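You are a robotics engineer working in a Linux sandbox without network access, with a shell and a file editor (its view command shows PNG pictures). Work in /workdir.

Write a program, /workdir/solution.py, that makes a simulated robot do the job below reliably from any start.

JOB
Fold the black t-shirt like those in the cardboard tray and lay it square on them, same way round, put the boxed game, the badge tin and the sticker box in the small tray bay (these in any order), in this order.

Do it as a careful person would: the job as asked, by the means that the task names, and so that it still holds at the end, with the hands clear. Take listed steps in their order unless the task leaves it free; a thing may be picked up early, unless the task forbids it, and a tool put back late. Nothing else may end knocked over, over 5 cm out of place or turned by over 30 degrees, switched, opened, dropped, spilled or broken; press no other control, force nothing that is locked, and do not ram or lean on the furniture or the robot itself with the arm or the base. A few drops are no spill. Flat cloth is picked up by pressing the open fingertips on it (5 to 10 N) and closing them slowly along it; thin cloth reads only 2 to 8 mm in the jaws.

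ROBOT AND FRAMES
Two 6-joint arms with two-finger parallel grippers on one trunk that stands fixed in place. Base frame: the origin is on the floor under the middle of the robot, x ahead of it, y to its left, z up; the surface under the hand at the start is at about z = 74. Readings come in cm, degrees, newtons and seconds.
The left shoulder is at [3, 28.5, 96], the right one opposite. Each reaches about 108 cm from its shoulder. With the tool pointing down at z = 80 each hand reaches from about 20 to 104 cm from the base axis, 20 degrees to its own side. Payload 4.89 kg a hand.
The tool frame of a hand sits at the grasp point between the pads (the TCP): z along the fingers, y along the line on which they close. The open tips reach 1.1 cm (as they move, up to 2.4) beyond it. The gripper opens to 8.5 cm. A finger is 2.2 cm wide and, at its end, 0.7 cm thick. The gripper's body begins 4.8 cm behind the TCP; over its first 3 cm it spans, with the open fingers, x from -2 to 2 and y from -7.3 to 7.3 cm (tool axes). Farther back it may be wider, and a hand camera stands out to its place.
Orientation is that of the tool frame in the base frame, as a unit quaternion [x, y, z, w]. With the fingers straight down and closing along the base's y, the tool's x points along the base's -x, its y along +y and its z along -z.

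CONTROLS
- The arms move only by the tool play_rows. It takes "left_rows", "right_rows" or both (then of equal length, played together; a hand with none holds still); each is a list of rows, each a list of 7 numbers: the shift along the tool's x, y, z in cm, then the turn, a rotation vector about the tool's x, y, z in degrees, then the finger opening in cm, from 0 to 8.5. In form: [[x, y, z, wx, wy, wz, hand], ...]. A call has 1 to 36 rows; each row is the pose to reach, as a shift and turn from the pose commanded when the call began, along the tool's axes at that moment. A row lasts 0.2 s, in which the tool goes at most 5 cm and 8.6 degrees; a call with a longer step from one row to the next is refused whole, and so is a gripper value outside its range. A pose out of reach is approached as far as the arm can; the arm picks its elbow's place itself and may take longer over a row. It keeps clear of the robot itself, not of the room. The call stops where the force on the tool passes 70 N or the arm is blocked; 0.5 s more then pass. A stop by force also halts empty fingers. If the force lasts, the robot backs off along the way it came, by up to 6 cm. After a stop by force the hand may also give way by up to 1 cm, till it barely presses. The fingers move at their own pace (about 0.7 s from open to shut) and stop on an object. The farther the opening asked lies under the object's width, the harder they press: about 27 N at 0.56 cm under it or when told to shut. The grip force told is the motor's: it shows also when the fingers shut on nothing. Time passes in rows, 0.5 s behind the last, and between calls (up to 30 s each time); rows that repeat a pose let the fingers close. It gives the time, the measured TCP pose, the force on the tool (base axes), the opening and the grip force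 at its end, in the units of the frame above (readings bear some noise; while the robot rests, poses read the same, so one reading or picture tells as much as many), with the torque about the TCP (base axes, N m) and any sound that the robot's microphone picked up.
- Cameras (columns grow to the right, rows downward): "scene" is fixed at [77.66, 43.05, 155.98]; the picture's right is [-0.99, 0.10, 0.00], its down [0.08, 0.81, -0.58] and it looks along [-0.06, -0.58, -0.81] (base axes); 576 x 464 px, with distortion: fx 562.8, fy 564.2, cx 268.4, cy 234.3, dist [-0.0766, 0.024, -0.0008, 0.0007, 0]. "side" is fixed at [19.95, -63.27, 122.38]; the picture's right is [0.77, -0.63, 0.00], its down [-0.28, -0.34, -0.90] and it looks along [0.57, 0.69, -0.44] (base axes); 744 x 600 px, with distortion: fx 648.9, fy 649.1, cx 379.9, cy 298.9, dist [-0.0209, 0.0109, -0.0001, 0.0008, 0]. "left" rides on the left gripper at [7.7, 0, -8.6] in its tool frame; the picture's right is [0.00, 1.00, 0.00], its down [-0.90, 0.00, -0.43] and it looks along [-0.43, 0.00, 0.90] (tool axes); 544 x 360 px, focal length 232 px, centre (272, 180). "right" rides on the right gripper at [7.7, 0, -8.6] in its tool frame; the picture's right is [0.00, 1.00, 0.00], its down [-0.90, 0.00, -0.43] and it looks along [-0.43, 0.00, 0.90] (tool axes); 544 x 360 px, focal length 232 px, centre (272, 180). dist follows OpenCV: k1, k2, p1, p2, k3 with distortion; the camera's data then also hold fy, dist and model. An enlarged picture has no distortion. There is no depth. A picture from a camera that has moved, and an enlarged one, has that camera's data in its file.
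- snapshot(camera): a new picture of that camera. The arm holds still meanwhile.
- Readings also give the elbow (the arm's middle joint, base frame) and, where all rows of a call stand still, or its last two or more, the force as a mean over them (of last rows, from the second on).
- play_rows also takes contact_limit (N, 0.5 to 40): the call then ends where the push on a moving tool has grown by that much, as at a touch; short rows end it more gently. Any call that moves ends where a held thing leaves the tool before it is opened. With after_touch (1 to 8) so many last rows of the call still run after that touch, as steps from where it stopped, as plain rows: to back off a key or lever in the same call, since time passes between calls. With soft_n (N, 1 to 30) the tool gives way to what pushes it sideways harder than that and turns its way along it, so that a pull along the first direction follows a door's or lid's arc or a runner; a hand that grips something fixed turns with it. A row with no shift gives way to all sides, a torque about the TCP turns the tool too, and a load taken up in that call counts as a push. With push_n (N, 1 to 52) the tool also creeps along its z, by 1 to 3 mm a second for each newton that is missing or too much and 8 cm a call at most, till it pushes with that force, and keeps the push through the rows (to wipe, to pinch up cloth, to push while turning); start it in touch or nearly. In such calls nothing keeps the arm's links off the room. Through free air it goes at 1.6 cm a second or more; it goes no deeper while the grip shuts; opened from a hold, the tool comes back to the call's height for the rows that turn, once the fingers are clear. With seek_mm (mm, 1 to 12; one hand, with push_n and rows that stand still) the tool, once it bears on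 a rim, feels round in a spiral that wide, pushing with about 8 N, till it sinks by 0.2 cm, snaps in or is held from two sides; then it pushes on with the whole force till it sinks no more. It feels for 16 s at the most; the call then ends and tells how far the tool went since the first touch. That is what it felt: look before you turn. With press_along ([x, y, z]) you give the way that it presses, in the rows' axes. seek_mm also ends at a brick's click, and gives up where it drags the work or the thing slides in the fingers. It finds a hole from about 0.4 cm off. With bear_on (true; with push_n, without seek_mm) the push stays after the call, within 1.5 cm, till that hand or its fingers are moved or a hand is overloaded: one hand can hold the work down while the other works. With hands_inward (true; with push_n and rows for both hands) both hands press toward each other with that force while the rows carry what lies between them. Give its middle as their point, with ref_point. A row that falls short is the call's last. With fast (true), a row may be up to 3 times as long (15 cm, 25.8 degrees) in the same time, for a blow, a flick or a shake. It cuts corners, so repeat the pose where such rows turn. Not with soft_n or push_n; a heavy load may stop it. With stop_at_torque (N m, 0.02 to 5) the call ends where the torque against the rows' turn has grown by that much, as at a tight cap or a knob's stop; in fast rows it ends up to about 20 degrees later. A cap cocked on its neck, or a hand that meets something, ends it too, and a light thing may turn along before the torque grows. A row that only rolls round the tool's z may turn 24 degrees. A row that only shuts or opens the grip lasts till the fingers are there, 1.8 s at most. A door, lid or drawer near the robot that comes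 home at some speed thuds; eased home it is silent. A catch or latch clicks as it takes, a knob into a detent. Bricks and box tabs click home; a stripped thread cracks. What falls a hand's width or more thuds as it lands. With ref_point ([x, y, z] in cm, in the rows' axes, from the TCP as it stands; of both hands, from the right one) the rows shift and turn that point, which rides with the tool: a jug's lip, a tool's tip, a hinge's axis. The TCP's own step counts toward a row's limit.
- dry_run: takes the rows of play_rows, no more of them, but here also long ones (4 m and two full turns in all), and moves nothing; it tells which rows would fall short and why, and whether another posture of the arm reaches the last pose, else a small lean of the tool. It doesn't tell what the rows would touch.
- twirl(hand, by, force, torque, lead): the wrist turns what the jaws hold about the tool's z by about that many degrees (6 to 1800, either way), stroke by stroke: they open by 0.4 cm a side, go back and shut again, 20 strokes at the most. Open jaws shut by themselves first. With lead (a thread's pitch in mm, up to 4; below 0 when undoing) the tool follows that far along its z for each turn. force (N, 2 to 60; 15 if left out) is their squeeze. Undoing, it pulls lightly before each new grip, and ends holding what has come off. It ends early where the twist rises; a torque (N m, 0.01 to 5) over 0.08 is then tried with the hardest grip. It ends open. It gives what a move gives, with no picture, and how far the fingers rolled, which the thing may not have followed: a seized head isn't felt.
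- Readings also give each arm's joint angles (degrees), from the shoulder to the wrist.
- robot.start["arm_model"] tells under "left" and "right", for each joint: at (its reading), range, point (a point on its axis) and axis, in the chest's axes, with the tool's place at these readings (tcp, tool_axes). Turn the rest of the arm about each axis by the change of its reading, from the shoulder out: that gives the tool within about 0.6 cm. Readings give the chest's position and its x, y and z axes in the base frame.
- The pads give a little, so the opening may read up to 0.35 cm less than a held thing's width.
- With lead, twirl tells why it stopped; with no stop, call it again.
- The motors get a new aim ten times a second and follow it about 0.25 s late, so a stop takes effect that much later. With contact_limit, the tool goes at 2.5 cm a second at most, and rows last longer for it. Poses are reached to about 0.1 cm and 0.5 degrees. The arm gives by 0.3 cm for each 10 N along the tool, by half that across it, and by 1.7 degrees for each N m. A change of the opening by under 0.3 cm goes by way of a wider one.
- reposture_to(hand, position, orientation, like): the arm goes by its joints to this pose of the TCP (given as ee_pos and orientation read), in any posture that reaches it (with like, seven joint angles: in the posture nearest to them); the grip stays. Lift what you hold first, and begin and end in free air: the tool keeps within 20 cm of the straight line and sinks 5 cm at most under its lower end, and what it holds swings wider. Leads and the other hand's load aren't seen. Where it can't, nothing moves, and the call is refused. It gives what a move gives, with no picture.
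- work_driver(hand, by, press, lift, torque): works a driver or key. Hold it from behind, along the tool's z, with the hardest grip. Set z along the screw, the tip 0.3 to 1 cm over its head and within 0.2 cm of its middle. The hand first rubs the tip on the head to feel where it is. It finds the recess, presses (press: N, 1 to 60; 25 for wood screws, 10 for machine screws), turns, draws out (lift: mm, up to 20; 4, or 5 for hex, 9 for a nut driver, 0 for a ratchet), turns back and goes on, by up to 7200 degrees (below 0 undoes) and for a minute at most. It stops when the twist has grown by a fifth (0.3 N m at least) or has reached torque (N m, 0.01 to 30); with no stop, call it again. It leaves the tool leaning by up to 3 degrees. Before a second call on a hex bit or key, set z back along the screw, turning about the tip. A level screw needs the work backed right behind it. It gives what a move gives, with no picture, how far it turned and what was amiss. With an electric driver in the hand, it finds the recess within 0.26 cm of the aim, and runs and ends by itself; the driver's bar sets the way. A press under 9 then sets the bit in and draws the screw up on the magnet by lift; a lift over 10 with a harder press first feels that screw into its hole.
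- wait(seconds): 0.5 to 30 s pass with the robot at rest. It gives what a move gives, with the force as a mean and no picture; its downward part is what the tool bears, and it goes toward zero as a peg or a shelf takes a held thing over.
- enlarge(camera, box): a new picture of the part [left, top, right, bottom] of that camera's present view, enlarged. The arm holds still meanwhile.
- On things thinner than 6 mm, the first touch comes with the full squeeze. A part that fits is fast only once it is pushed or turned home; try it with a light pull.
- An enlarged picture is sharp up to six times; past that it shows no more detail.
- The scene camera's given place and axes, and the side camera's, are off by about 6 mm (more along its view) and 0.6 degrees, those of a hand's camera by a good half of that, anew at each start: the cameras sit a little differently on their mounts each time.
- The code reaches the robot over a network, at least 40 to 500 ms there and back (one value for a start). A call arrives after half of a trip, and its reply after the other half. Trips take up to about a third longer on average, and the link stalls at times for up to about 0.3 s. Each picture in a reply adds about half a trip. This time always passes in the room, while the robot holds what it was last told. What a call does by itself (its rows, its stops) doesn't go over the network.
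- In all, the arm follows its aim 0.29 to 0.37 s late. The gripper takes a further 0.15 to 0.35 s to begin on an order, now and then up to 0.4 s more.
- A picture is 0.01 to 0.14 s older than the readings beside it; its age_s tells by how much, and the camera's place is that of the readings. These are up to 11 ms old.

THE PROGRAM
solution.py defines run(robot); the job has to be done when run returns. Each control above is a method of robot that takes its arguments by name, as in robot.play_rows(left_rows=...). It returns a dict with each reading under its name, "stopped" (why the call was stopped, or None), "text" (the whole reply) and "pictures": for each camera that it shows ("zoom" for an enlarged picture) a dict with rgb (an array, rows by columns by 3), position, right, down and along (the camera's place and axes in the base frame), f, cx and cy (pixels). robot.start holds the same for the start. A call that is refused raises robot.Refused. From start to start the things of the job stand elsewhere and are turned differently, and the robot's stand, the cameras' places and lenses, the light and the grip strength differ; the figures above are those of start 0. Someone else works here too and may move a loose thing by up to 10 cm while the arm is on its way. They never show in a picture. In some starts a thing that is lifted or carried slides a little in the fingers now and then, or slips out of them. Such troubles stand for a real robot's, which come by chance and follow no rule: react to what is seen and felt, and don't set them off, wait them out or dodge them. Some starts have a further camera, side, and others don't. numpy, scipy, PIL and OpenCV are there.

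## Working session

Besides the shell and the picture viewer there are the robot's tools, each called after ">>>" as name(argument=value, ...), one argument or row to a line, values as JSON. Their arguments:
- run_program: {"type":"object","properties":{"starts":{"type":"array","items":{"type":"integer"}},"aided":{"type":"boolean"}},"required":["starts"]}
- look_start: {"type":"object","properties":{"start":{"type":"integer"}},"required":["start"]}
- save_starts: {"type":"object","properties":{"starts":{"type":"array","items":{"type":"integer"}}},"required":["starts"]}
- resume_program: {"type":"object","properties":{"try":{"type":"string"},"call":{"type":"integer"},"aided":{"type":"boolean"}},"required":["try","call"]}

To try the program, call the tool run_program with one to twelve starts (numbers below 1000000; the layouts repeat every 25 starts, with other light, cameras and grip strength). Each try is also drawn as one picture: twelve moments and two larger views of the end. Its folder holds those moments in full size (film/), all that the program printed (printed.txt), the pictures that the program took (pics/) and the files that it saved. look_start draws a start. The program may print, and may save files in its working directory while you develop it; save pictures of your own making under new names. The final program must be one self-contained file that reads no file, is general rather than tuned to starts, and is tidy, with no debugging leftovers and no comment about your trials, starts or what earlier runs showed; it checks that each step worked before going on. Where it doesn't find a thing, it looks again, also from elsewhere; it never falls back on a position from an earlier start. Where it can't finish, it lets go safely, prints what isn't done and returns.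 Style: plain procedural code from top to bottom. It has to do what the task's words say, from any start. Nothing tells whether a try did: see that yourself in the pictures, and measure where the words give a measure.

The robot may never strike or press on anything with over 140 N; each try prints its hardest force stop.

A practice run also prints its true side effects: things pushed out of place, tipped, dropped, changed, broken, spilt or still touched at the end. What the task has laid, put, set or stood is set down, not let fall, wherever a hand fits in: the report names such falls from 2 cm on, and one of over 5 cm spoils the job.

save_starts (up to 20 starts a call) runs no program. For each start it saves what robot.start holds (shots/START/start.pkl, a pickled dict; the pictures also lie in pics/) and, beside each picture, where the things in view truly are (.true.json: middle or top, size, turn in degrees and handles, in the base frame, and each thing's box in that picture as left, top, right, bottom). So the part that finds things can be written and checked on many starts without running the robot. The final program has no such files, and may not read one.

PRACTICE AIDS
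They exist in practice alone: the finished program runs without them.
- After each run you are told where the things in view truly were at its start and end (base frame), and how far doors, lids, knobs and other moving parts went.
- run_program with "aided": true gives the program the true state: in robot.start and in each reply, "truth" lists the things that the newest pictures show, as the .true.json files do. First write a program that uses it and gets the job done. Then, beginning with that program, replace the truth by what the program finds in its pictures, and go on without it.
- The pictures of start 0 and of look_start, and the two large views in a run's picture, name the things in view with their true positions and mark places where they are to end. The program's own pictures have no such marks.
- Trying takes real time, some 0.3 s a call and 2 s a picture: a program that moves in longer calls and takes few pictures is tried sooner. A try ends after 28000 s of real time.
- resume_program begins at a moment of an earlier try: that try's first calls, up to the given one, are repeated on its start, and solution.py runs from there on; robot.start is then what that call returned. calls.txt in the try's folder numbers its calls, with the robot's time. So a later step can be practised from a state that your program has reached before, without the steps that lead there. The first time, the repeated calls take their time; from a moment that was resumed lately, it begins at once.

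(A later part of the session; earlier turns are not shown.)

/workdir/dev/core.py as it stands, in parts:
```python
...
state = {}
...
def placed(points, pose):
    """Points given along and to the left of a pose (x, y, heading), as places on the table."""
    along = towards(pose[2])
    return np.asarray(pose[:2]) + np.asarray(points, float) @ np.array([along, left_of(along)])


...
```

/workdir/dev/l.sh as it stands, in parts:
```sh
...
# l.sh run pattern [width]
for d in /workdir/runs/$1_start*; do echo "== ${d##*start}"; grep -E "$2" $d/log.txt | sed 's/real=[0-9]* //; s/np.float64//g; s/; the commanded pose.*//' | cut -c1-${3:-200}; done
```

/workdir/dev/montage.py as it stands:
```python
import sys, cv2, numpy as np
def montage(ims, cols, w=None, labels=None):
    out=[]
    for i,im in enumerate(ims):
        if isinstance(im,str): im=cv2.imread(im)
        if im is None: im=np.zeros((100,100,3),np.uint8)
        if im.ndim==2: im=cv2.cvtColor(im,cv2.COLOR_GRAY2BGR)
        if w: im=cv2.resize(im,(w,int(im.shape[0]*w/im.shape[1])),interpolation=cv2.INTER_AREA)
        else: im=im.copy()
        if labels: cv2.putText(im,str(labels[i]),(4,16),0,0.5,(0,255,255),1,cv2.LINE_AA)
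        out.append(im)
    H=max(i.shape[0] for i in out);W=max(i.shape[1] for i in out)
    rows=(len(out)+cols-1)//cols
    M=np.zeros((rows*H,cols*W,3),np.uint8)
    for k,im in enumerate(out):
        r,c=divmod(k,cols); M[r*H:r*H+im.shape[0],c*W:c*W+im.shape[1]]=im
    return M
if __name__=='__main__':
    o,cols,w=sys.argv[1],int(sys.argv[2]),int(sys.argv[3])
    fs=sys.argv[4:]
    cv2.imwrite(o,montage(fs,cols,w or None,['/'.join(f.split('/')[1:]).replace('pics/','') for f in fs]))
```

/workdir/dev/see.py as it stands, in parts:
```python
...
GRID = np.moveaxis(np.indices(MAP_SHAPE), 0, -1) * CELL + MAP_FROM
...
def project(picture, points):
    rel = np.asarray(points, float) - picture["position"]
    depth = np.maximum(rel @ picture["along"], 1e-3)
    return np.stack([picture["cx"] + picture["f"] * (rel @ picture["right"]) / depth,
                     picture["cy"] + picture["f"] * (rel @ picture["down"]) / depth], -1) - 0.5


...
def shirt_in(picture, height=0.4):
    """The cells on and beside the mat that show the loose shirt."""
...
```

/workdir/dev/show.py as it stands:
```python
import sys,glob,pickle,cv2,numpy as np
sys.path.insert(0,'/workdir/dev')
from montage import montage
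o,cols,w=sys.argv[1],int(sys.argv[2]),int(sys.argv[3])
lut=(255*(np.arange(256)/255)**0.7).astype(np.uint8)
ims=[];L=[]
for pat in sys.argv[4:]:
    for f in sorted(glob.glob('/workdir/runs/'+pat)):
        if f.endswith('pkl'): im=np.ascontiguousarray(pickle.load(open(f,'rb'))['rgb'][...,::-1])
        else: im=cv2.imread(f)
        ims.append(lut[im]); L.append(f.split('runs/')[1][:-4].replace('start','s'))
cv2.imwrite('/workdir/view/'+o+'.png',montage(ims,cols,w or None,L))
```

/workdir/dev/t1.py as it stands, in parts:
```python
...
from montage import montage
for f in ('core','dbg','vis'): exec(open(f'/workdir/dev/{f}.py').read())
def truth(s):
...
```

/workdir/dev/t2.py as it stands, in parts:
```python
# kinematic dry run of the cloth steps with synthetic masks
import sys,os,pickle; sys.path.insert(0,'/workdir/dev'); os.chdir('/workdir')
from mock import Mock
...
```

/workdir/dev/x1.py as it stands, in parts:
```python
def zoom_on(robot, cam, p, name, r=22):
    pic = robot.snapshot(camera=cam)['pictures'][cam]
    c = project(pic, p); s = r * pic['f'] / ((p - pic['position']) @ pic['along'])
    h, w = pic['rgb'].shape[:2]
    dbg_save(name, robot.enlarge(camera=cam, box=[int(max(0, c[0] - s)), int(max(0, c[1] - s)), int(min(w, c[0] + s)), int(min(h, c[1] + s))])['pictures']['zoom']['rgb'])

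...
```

>>> resume_program(
  try="009_start104",
  call=21,
  aided=true,
)

```text
start 104: the program ran to its end; ended at 66 s after 8 calls; force stops 0; side effects: club tee is still touched; picture: runs/012_start104/film.png
truly, at the start (base frame, cm): black t-shirt middle [53.8, -15.6, 77.2], its own corners (two of the hem, then the upper outer ends) [[45.9, -16.1, 74.1], [53.1, -15.1, 74.1], [58.7, -25.4, 74.1], [48.3, -7.9, 74.1]], the middle of its top edge [62.2, -17.7, 74.5], 20% lying open; boxed game middle [87.3, 2.8, 77.7], turned -90.0 degrees; small tray bay top [74.4, 20.6, 74.4], turned -87.0 degrees; badge tin middle [86.3, 29.7, 75.3], turned 148.0 degrees; sticker box middle [77.9, -1.4, 75.5], turned -21.0 degrees; air blower middle [50.0, 39.5, 79.1], turned -90.0 degrees; folded black t-shirt middle [53.1, 19.1, 77.5], turned -86.0 degrees; swab tube middle [43.0, 39.5, 77.8], turned -90.0 degrees; contact fluid bottle middle [50.0, 47.0, 77.5], turned -90.0 degrees; folded black t-shirt middle [54.4, 19.8, 75.4], turned -89.0 degrees; stall tray middle [59.4, 19.9, 75.4], turned -87.0 degrees; care caddy middle [67.6, 47.0, 75.5], turned -90.0 degrees; contact eraser middle [43.0, 47.0, 76.3], turned -90.0 degrees; screen spray bottle middle [50.0, 54.5, 79.0], turned -90.0 degrees; green nozzle cap middle [39.7, 43.3, 74.9], turned 90.0 degrees; blue cap middle [36.5, 39.5, 75.4], turned 90.0 degrees
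truly, at the end (base frame, cm): black t-shirt middle [53.6, -26.8, 74.9], its own corners (two of the hem, then the upper outer ends) [[75.3, -11.0, 74.2], [74.5, -41.4, 82.6], [42.8, -50.1, 75.3], [43.3, -10.9, 74.1]], the middle of its top edge [34.0, -26.7, 74.2], 92% lying open; boxed game middle [87.3, 2.8, 77.7], turned -90.0 degrees; small tray bay top [74.4, 20.6, 74.4], turned -87.0 degrees; badge tin middle [86.3, 29.7, 75.3], turned 148.0 degrees; sticker box middle [77.9, -1.4, 75.5], turned -21.0 degrees; black thumb nut middle [71.3, -57.0, 79.2], turned -90.0 degrees; burnt video chip middle [91.0, -48.8, 74.5], turned -90.0 degrees; new memory chip middle [81.8, -59.5, 75.3], turned -90.0 degrees; tin shield middle [66.5, -63.2, 77.7], turned -90.0 degrees; chip pad middle [84.0, -59.5, 74.4], turned -90.0 degrees; new video chip middle [86.2, -59.5, 75.3], turned -90.0 degrees; burnt memory chip middle [94.2, -48.8, 74.5], turned -90.0 degrees; black thumb nut middle [61.7, -69.4, 79.2], turned -90.0 degrees; grey washing tub middle [102.0, -2.5, 78.2], turned -90.0 degrees; yellow cloth middle [104.9, -37.1, 75.7], its own corners [[93.5, -32.2, 74.9], [98.0, -37.5, 74.1], [110.4, -46.5, 74.1], [109.1, -32.6, 75.3]], 29% lying open; stall tray middle [59.4, 19.9, 75.4], turned -87.0 degrees
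```

```bash
cd /workdir && cat runs/012_start104/log.txt | cut -c1-200 && python3 dev/show.py out 4 450 '012_start104/d*.png'
```

```text
start [74.63, -40.14, 75.34] 0.25
   TRUE [[74.4, -12.2, 75.1], [75.5, -41.5, 75.9], [42.2, -50.0, 75.2], [43.3, -10.9, 74.1]] [33.8, -26.5, 74.2] 0.92 77.1
[run] t=64.0 real=302 n=6 l:[72.0, -11.5, 4.1] e0.2 F[0.0, 0.6, 0.4] w3.05 g0.1 r:[72.1, -40.2, 4.2] e0.2 F[0.1, -0.2, -0.3] w3.04 g0.0 
slack [72.09, -40.18, 78.23] 3.04
   TRUE [[75.2, -11.0, 74.4], [74.5, -41.5, 78.7], [42.8, -50.1, 75.3], [43.3, -10.9, 74.1]] [34.0, -26.7, 74.2] 0.92 79.0
[run] t=65.7 real=310 n=1 l:[72.0, -11.5, 8.3] e0.2 F[0.2, 0.9, -0.3] w3.05 g0.0 r:[72.2, -40.1, 8.1] e0.2 F[0.2, 0.3, -0.7] w3.04 g0.1 
up [72.2, -40.06, 82.14] 3.04
   TRUE [[75.3, -11.0, 74.2], [74.5, -41.4, 82.6], [42.8, -50.1, 75.3], [43.3, -10.9, 74.1]] [34.0, -26.7, 74.2] 0.92 83.0
```

View /workdir/view/out.png

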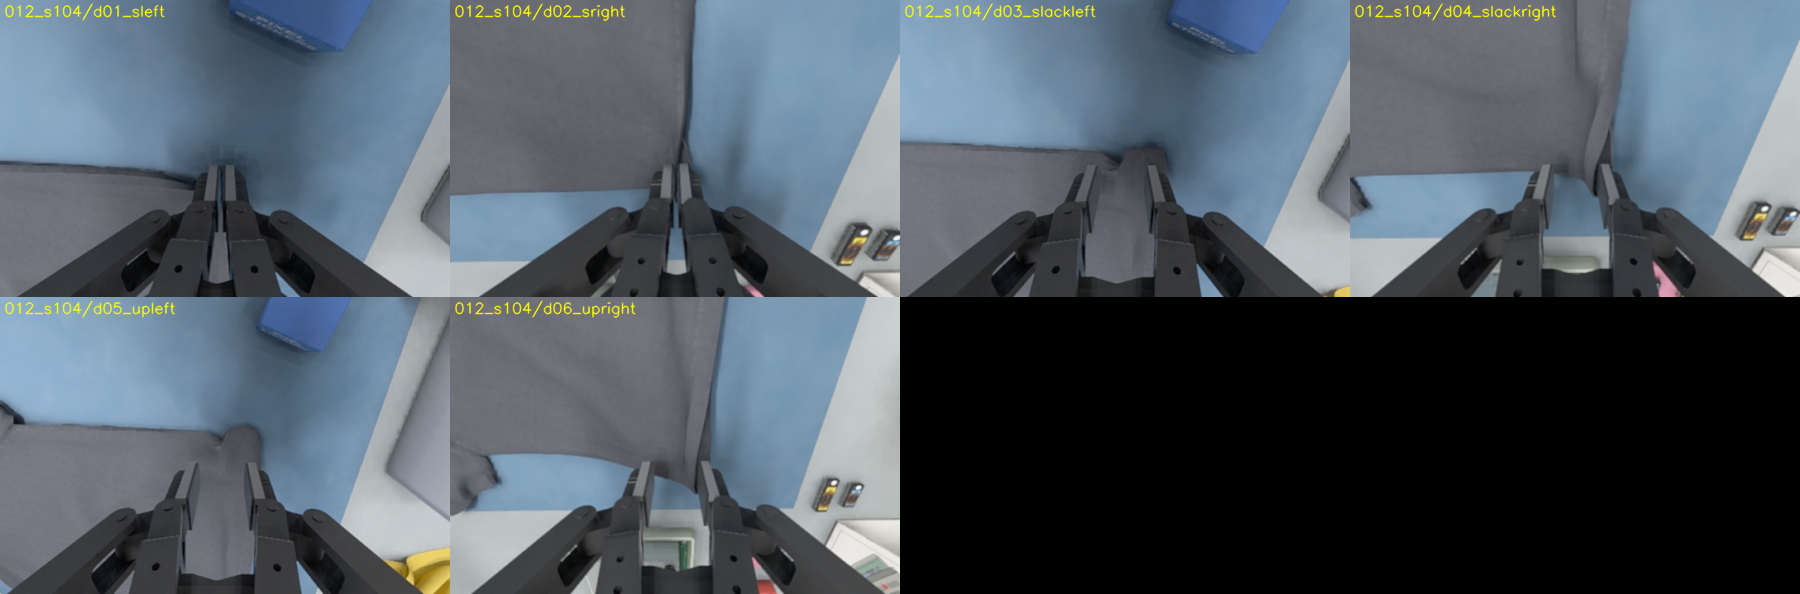

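```bash
cd /workdir; ls runs/009_start114; grep -E "VAR|packet|^end|far end" runs/009_start{104,108,123,114,115,116}/log.txt | cut -c9-150; python3 dev/show.py out 6 310 '009_start114/d*fold_sides.pkl' '009_start114/d*lay_on_stack.pkl' '009_start114/d*hang*' '009_start114/d*end*' '009_start116/d*fold_sides.pkl' '009_start116/d*lay_on_stack.pkl' '009_start116/d*hang*' '009_start116/d*end*'
```

```text
calls.txt
d01_find_mat.pkl
d02_look_with.pkl
d03_look_with.pkl
d04_look_with.pkl
d05_look_with.pkl
d06_look_with.pkl
d07_look_with.pkl
d08_look_with.pkl
d09_look_with.pkl
d10_look_with.pkl
d11_hang_scene.png
d12_hang_side.png
d13_look_with.pkl
d14_end_scene.png
d15_end_side.png
d16_look_with.pkl
d17_look_with.pkl
d18_look_down_on.pkl
d19_room.png
d20_pick_up.pkl
d21_look_with.pkl
d22_look_down_on.pkl
d23_room.png
d24_pick_up.pkl
d25_look_with.pkl
d26_look_down_on.pkl
d27_room.png
d28_pick_up.pkl
d29_look_with.pkl
film
film.png
log.txt
pics
printed.txt
solution.py
_start104/log.txt:far end left 42.6 7.6 [40.0, 6.6] 3.0
_start104/log.txt:far end right 41.4 7.8 [38.8, -6.6] 3.0
_start104/log.txt:VAR 5 1.5
_start104/log.txt:VAR 6 2.7
_start104/log.txt:packet [43.73, -27.51, -0.25] 21.62 18.25 377.38
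_start104/log.txt:VAR 7 8
_start104/log.txt:far end left 10.3 9.6 [7.5, 7.63] 3.0
_start104/log.txt:far end right 10.6 8.8 [7.8, -6.83] 3.0
_start104/log.txt:VAR 8 0
_start104/log.txt:VAR 9 1.5
_start104/log.txt:end [52.25, 19.11, 4.72] [52.64, 18.52, -2.14] 22.9 20.72
_start108/log.txt:far end left 43.3 10.9 [40.7, 8.93] 3.0
_start108/log.txt:far end right 43.0 11.2 [40.4, -9.23] 3.0
_start108/log.txt:VAR 5 1.5
_start108/log.txt:VAR 6 2.7
_start108/log.txt:packet [30.85, -37.13, 3.94] 20.92 21.45 433.62
_start108/log.txt:VAR 7 0
_start108/log.txt:far end left 9.9 10.5 [7.1, 8.53] 3.0
_start108/log.txt:far end right 10.3 10.7 [7.5, -8.73] 3.0
_start108/log.txt:VAR 8 20
_start108/log.txt:VAR 9 1.5
_start108/log.txt:end [36.22, 5.45, 0.35] [37.32, 5.27, -1.84] 22.82 22.08
_start123/log.txt:far end left 44.3 10.5 [41.5, 8.38] 9.0
_start123/log.txt:far end right 43.9 9.8 [41.3, -7.83] 3.0
_start123/log.txt:VAR 5 2.5
_start123/log.txt:VAR 6 2.0
_start123/log.txt:packet [36.63, -42.64, 8.31] 21.62 20.42 422.44
_start123/log.txt:VAR 7 8
_start123/log.txt:far end left 10.5 10.1 [8.4, 8.13] 3.0
_start123/log.txt:far end right 10.6 10.3 [8.5, -8.33] 3.0
_start123/log.txt:VAR 8 20
_start123/log.txt:VAR 9 1.5
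_start123/log.txt:end [43.07, -2.74, 3.33] [44.59, -2.92, 8.54] 23.3 22.46
_start114/log.txt:far end left 43.6 10.4 [40.9, 8.35] 6.0
_start114/log.txt:far end right 42.9 7.3 [40.3, -6.6] 3.0
_start114/log.txt:VAR 5 2.5
_start114/log.txt:VAR 6 2.7
_start114/log.txt:packet [33.35, -36.4, 0.34] 21.86 18.45 387.5
_start114/log.txt:VAR 7 8
_start114/log.txt:far end left 10.1 8.9 [7.3, 6.93] 3.0
_start114/log.txt:far end right 10.7 9.0 [7.9, -7.02] 3.0
_start114/log.txt:VAR 8 20
_start114/log.txt:VAR 9 1.5
_start114/log.txt:end [37.77, 9.18, 3.48] [38.43, 8.55, 3.87] 22.36 19.75
_start115/log.txt:far end left 44.1 11.3 [41.4, 9.25] 6.0
_start115/log.txt:far end right 44.3 8.0 [41.7, -6.6] 3.0
_start115/log.txt:VAR 5 1.5
_start115/log.txt:VAR 6 2.0
_start115/log.txt:packet [34.35, -41.01, 5.85] 21.32 18.3 379.25
_start115/log.txt:VAR 7 0
_start115/log.txt:far end left 9.9 9.2 [7.8, 7.23] 3.0
_start115/log.txt:far end right 10.6 9.1 [8.5, -7.13] 3.0
_start115/log.txt:VAR 8 0
_start115/log.txt:VAR 9 1.5
_start115/log.txt:end [37.85, -5.84, 0.13] [38.19, -6.18, 5.84] 24.02 22.65
_start116/log.txt:far end left 43.2 7.9 [40.4, 6.6] 9.0
_start116/log.txt:far end right 43.1 11.1 [40.5, -9.13] 3.0
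_start116/log.txt:VAR 5 2.5
_start116/log.txt:VAR 6 2.7
_start116/log.txt:packet [39.38, -37.84, 10.47] 21.8 19.65 405.94
_start116/log.txt:VAR 7 0
_start116/log.txt:far end left 11.1 9.4 [8.3, 7.42] 3.0
_start116/log.txt:far end right 9.7 10.0 [6.9, -8.02] 3.0
_start116/log.txt:VAR 8 20
_start116/log.txt:VAR 9 0.5
_start116/log.txt:end [44.73, 5.67, 11.89] [45.98, 5.45, 12.26] 21.92 21.72
```

View /workdir/view/out.png

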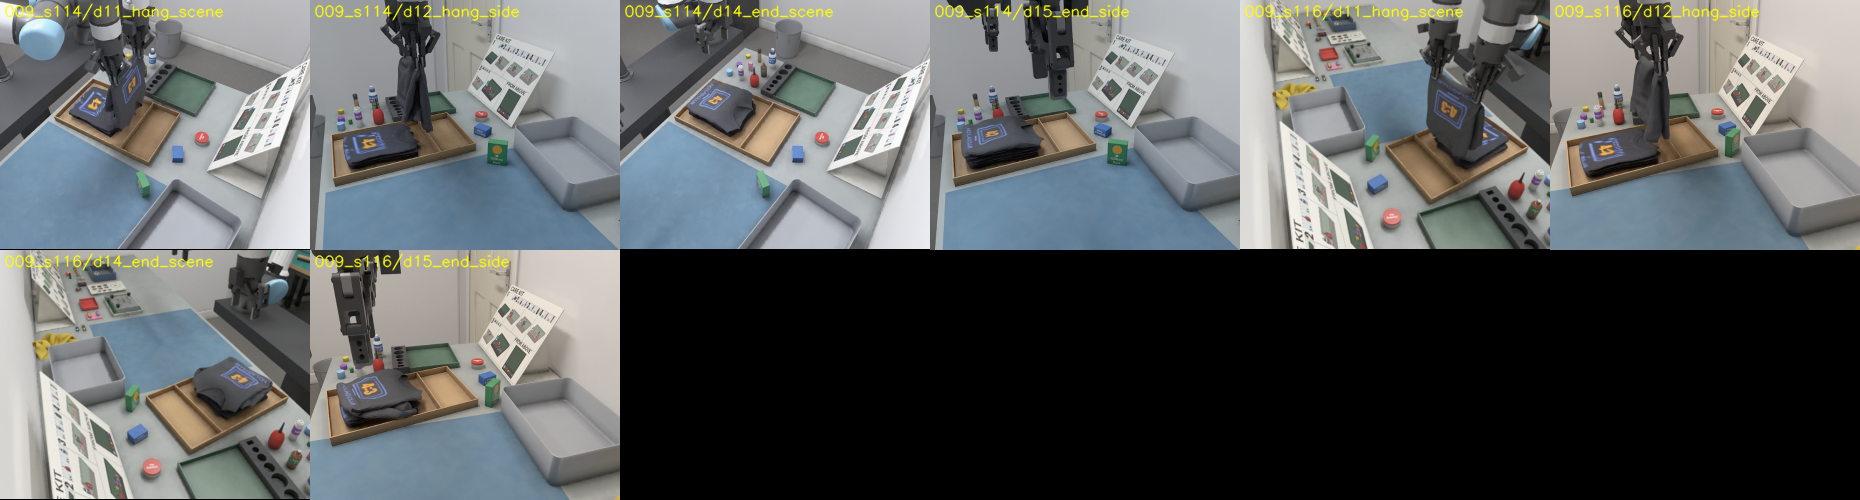

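```bash
cd /workdir && cat > dev/plan.py <<'EOF'
# plan.py cols 'glob'... : rectified, cropped views of the shirt in dumped pictures
import sys,glob,pickle,cv2,numpy as np
sys.path.insert(0,'/workdir/dev')
from montage import montage
for f in ('core','see'): exec(open(f'/workdir/dev/{f}.py').read())
def log(*a): pass
lut=(255*(np.arange(256)/255)**0.6).astype(np.uint8)
cols,w=int(sys.argv[1]),int(sys.argv[2]); ims=[];L=[]
for pat in sys.argv[3:]:
    for f in sorted(glob.glob('/workdir/runs/'+pat)):
        if not f.endswith('pkl'): continue
        p=pickle.load(open(f,'rb')); state.update(mat=p['mat'],tray=p['tray'])
        hgt=p['position'][2]-74
        if hgt>65:
            s=shirt_in(p); c=(GRID[s].min(0)+GRID[s].max(0))/2; r=max(16,np.ptp(GRID[s],axis=0).max()/2+3); z=0.4
        else: c=placed((-5,0),p['tray']); r=18; z=5.5
        u=np.linspace(r,-r,w); X,Y=np.meshgrid(c[0]+u,c[1]+u,indexing='ij')
        px=project(p,np.dstack([X,Y,np.full(X.shape,74+z)])).astype(np.float32)
        im=lut[cv2.remap(np.ascontiguousarray(p['rgb'][...,::-1]),px,None,cv2.INTER_CUBIC)]
        ims.append(im); L.append(f.split('runs/')[1][:-4].replace('start','s').split('_look')[0])
cv2.imwrite('/workdir/view/out.png',montage(ims,cols,None,L))
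EOF
python3 dev/plan.py 6 310 '009_start114/d0[5-8]*' '009_start114/d1[03]*' '009_start116/d0[5-8]*' '009_start116/d1[03]*' '009_start115/d0[5-8]*' '009_start115/d1[03]*' '009_start123/d0[4-79]*' '009_start123/d12*' '009_start108/d0[4-79]*' '009_start108/d1[12]*'; grep -E "^fold|edges" runs/009_start{114,116,115,123,108}/log.txt | cut -c9-150
```

```text
_start114/log.txt:fold -1 11.5 20.3 9.6
_start114/log.txt:edges [7.9, 7.9, 8.1, 8.0, 8.2, 8.2, 8.2, 8.2, 11.2, 11.7]
_start114/log.txt:fold -1 38.0 12.1 1.4
_start114/log.txt:edges [7.9, 7.9, 8.1, 8.0, 8.2, 8.2, 7.7, 7.4, 7.1, 7.3]
_start114/log.txt:fold 1 11.5 20.6 9.9
_start114/log.txt:edges [8.0, 9.3, 9.1, 9.4, 9.7, 10.0, 10.2, 10.5, 10.6, 10.4]
_start116/log.txt:fold -1 11.5 17.5 6.8
_start116/log.txt:edges [9.2, 9.2, 9.4, 9.3, 9.2, 9.6, 9.8, 10.3, 10.4, 10.6]
_start116/log.txt:fold 1 11.5 19.6 8.9
_start116/log.txt:edges [8.5, 8.6, 8.4, 8.5, 8.5, 8.4, 8.2, 9.8, 12.4, 14.1]
_start116/log.txt:fold 1 39.0 13.9 3.2
_start116/log.txt:edges [8.5, 8.3, 8.4, 8.5, 8.5, 8.6, 8.4, 8.2, 8.1, 7.9]
_start115/log.txt:fold -1 11.5 21.4 10.7
_start115/log.txt:edges [7.3, 7.6, 7.8, 7.8, 8.0, 8.0, 8.0, 8.0, 8.2, 8.2]
_start115/log.txt:fold 1 11.5 21.0 10.3
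_start115/log.txt:edges [8.9, 9.2, 9.2, 9.2, 9.5, 9.8, 10.2, 10.6, 11.1, 11.4]
_start123/log.txt:fold -1 11.5 19.3 8.6
_start123/log.txt:edges [9.1, 8.9, 9.2, 9.0, 9.0, 9.1, 9.1, 9.2, 9.4, 9.5]
_start123/log.txt:fold 1 11.5 23.4 12.7
_start123/log.txt:edges [8.2, 8.9, 8.9, 9.0, 9.3, 9.5, 9.7, 10.0, 10.4, 10.6]
_start108/log.txt:fold -1 11.5 16.7 6.0
_start108/log.txt:edges [9.3, 8.5, 9.5, 9.8, 10.3, 10.5, 10.8, 11.0, 11.0, 11.3]
_start108/log.txt:fold 1 11.5 19.3 8.6
_start108/log.txt:edges [8.7, 8.9, 8.9, 8.9, 9.2, 9.5, 10.0, 10.4, 10.9, 10.9]
```

View /workdir/view/out.png

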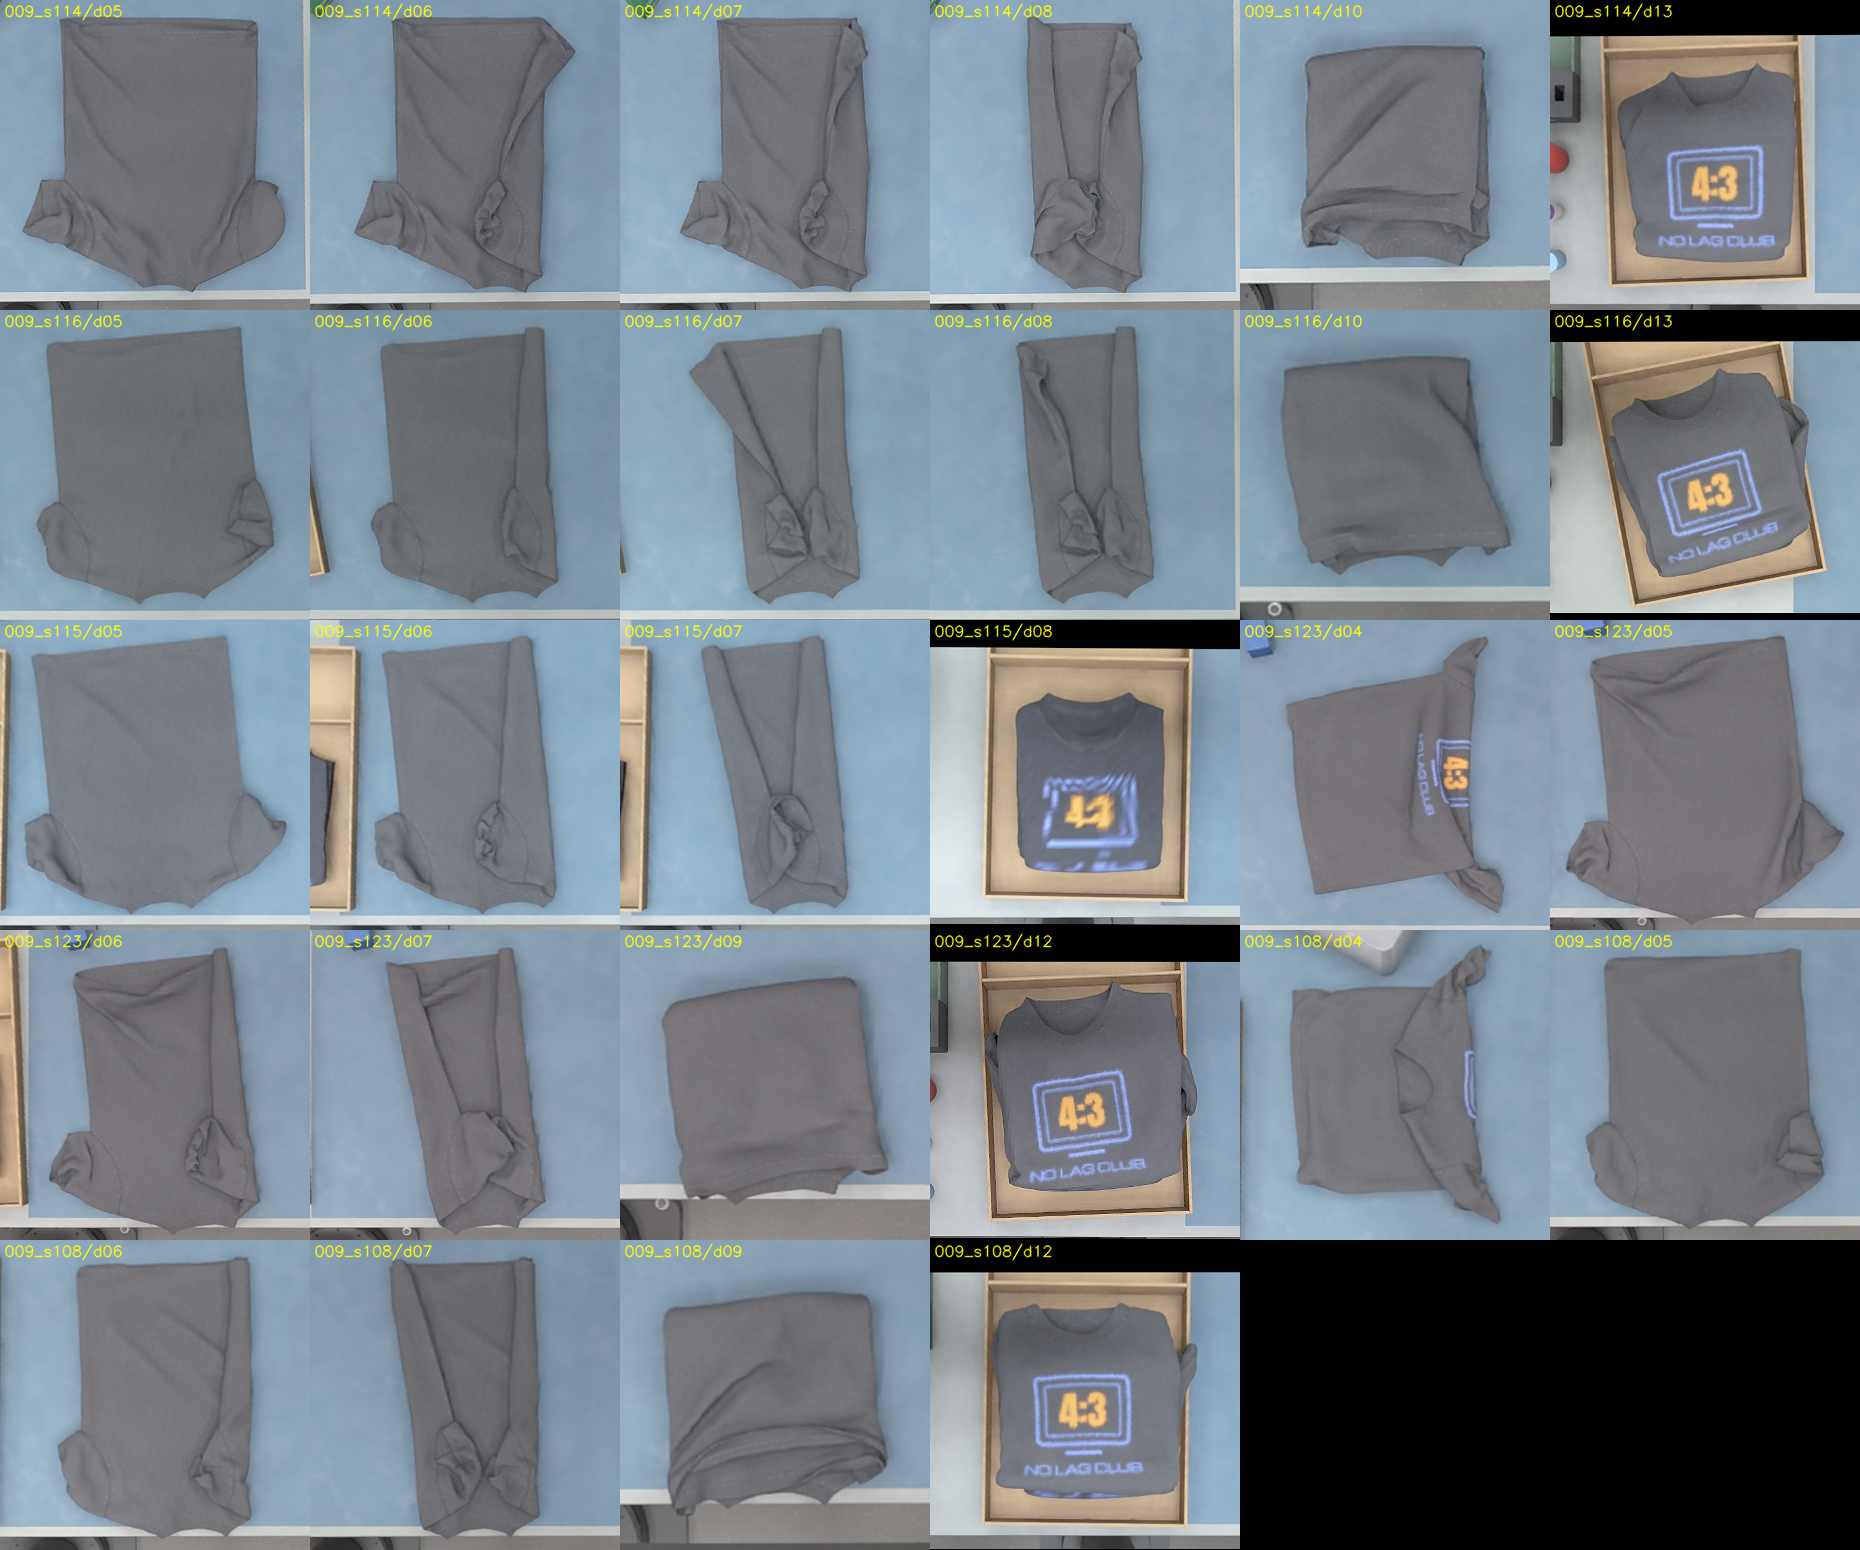

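```bash
cd /workdir && python3 dev/plan.py 8 232 '009_start102/d0[3-9]*' '009_start107/d0[3-9]*' '009_start100/d0[3-9]*' '009_start104/d0[3-7]*' '009_start118/d0[3-9]*' '009_start11[456]/d04*' '008_start*/d04*' '008_start0/d0[5-8]*'; grep -E "PIC|^hem|^flat|TROUBLE|^spread|^lay " runs/009_start{102,107,100}/log.txt | cut -c15-170 | head -70
```

```text
102/log.txt:PIC 1 find_mat
102/log.txt:PIC 2 look_with
102/log.txt:PIC 3 look_with
102/log.txt:hem ([39.5, -39.5, 34.1], 1.9) ([50.6, -29.6, 235.0], 1.78) ([44.8, -30.6, 31.7], 2.53)
102/log.txt:spread {'left': array([ 38.75093763, -22.79849631]), 'right': array([ 49.24906237, -40.95150369])} [51.5, -25.88] 120.04
102/log.txt:PIC 4 look_with
102/log.txt:hem ([65.6, -40.0, 189.1], 0.74) ([50.7, -54.9, 91.3], 0.5) ([65.6, -40.0, 189.1], 0.74)
102/log.txt:lay {'left': array([ 36.46173814, -54.98469618]), 'right': array([ 64.85471916, -54.35332558])} [21.25, -41.88, 3.0] -88.27
102/log.txt:TROUBLE the hands did not get down to the cloth
102/log.txt:PIC 5 look_with
102/log.txt:hem ([67.3, -44.4, 195.7], 1.13) ([67.3, -44.4, 195.7], 1.13) ([60.2, -54.8, 86.6], 1.18)
102/log.txt:spread {'left': array([ 46.87238986, -35.74510854]), 'right': array([ 68.87761014, -55.25489146])} [51.5, -19.88] 138.44
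102/log.txt:TROUBLE the hands did not get down to the cloth
102/log.txt:PIC 6 look_with
102/log.txt:hem ([65.6, -40.0, 189.0], 0.74) ([50.8, -54.9, 91.8], 0.52) ([65.6, -40.0, 189.0], 0.74)
102/log.txt:lay {'left': array([ 36.62758501, -55.08994275]), 'right': array([ 65.01400698, -54.2118496 ])} [21.25, -41.88, 3.0] -88.77
102/log.txt:TROUBLE the hands did not get down to the cloth
102/log.txt:PIC 7 look_with
102/log.txt:PIC 8 look_with
102/log.txt:PIC 9 look_with
102/log.txt:PIC 10 look_with
107/log.txt:PIC 1 find_mat
107/log.txt:PIC 2 look_with
107/log.txt:PIC 3 look_with
107/log.txt:hem ([52.2, -32.7, 234.7], 2.21) ([44.4, -45.0, 31.6], 1.89) ([49.7, -36.2, 31.1], 2.52)
107/log.txt:spread {'left': array([ 44.00093763, -28.29849631]), 'right': array([ 54.49906237, -46.45150369])} [53.7, -27.38] 120.04
107/log.txt:PIC 4 look_with
107/log.txt:hem ([54.0, -57.4, 90.2], 0.73) ([66.9, -41.6, 191.9], 0.53) ([66.9, -41.6, 191.9], 0.53)
107/log.txt:spread {'left': array([ 49.25, -30.5 ]), 'right': array([ 72.75, -57.25])} [53.7, -27.38] 131.3
107/log.txt:PIC 5 look_with
107/log.txt:hem ([37.4, -40.9, -35.3], 1.35) ([37.5, -40.9, -35.4], 1.35) ([47.9, -59.0, 100.8], 1.04)
107/log.txt:spread {'left': array([ 68.81936416, -41.20086705]), 'right': array([ 30.43063584, -53.29913295])} [53.7, -27.38] 17.49
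107/log.txt:TROUBLE the hands did not get down to the cloth
107/log.txt:PIC 6 look_with
107/log.txt:hem ([37.3, -40.8, -34.8], 1.36) ([37.3, -40.8, -34.9], 1.36) ([47.9, -59.0, 101.3], 1.06)
107/log.txt:spread {'left': array([ 30.48735345, -53.94437005]), 'right': array([ 71.51264655, -59.30562995])} [53.7, -27.38] 172.55
107/log.txt:TROUBLE the hands did not get down to the cloth
107/log.txt:PIC 7 look_with
107/log.txt:hem ([37.5, -40.7, -35.5], 1.36) ([47.9, -59.0, 100.9], 1.05) ([42.8, -37.4, -46.2], 1.46)
107/log.txt:spread {'left': array([ 30.73492424, -53.46213203]), 'right': array([ 71.51507576, -59.28786797])} [53.7, -27.38] 171.87
107/log.txt:TROUBLE the hands did not get down to the cloth
107/log.txt:PIC 8 look_with
107/log.txt:PIC 9 look_with
107/log.txt:PIC 10 look_down_on
107/log.txt:PIC 12 pick_up
107/log.txt:PIC 13 look_with
107/log.txt:PIC 14 look_down_on
107/log.txt:PIC 16 pick_up
107/log.txt:PIC 17 look_with
107/log.txt:PIC 18 look_down_on
107/log.txt:PIC 20 pick_up
107/log.txt:PIC 21 look_with
100/log.txt:PIC 1 find_mat
100/log.txt:PIC 2 look_with
100/log.txt:PIC 3 look_with
100/log.txt:hem ([41.2, -33.1, 53.2], 1.78) ([46.9, -32.7, 211.7], 2.53)
100/log.txt:spread {'left': array([ 42.03091114, -22.28069426]), 'right': array([ 52.96908886, -40.21930574])} [53.4, -19.88] 121.37
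100/log.txt:PIC 4 look_with
100/log.txt:hem ([53.0, -20.3, -88.0], 0.32) ([37.3, -35.4, -1.3], 0.81) ([69.1, -35.1, 181.7], 0.79)
100/log.txt:flat [54.84, -50.11, 93.51] 29.82 0.95 0.0 949.88 -4.65
100/log.txt:lay {'left': array([ 38.82403995, -21.03086679]), 'right': array([ 67.20749608, -20.061631  ])} [25.0, -38.88, 6.0] -85.96
100/log.txt:PIC 5 look_with
100/log.txt:hem ([71.2, -36.4, 181.0], 1.36) ([32.3, -35.3, -4.0], 1.26) ([58.5, -55.3, 116.0], 1.75)
100/log.txt:spread {'left': array([ 35.94713986, -22.15380095]), 'right': array([ 71.30286014, -48.84619905])} [53.4, -19.88] 142.95
100/log.txt:PIC 6 look_with
100/log.txt:hem ([49.8, -48.0, 86.0], 1.09) ([43.6, -29.7, -46.6], 1.38) ([49.8, -48.1, 86.4], 1.09)
100/log.txt:spread {'left': array([ 36.67302495, -38.22434165]), 'right': array([ 74.32697505, -50.77565835])} [53.4, -19.88] 161.57
100/log.txt:PIC 7 look_with
100/log.txt:hem ([47.8, -50.2, 96.6], 0.9) ([39.8, -36.5, -55.0], 1.05) ([58.8, -37.4, 232.7], 1.12)
100/log.txt:spread {'left': array([ 33.49997435, -51.25877178]), 'right': array([ 73.25002565, -51.49122822])} [53.4, -19.88] 179.66
```

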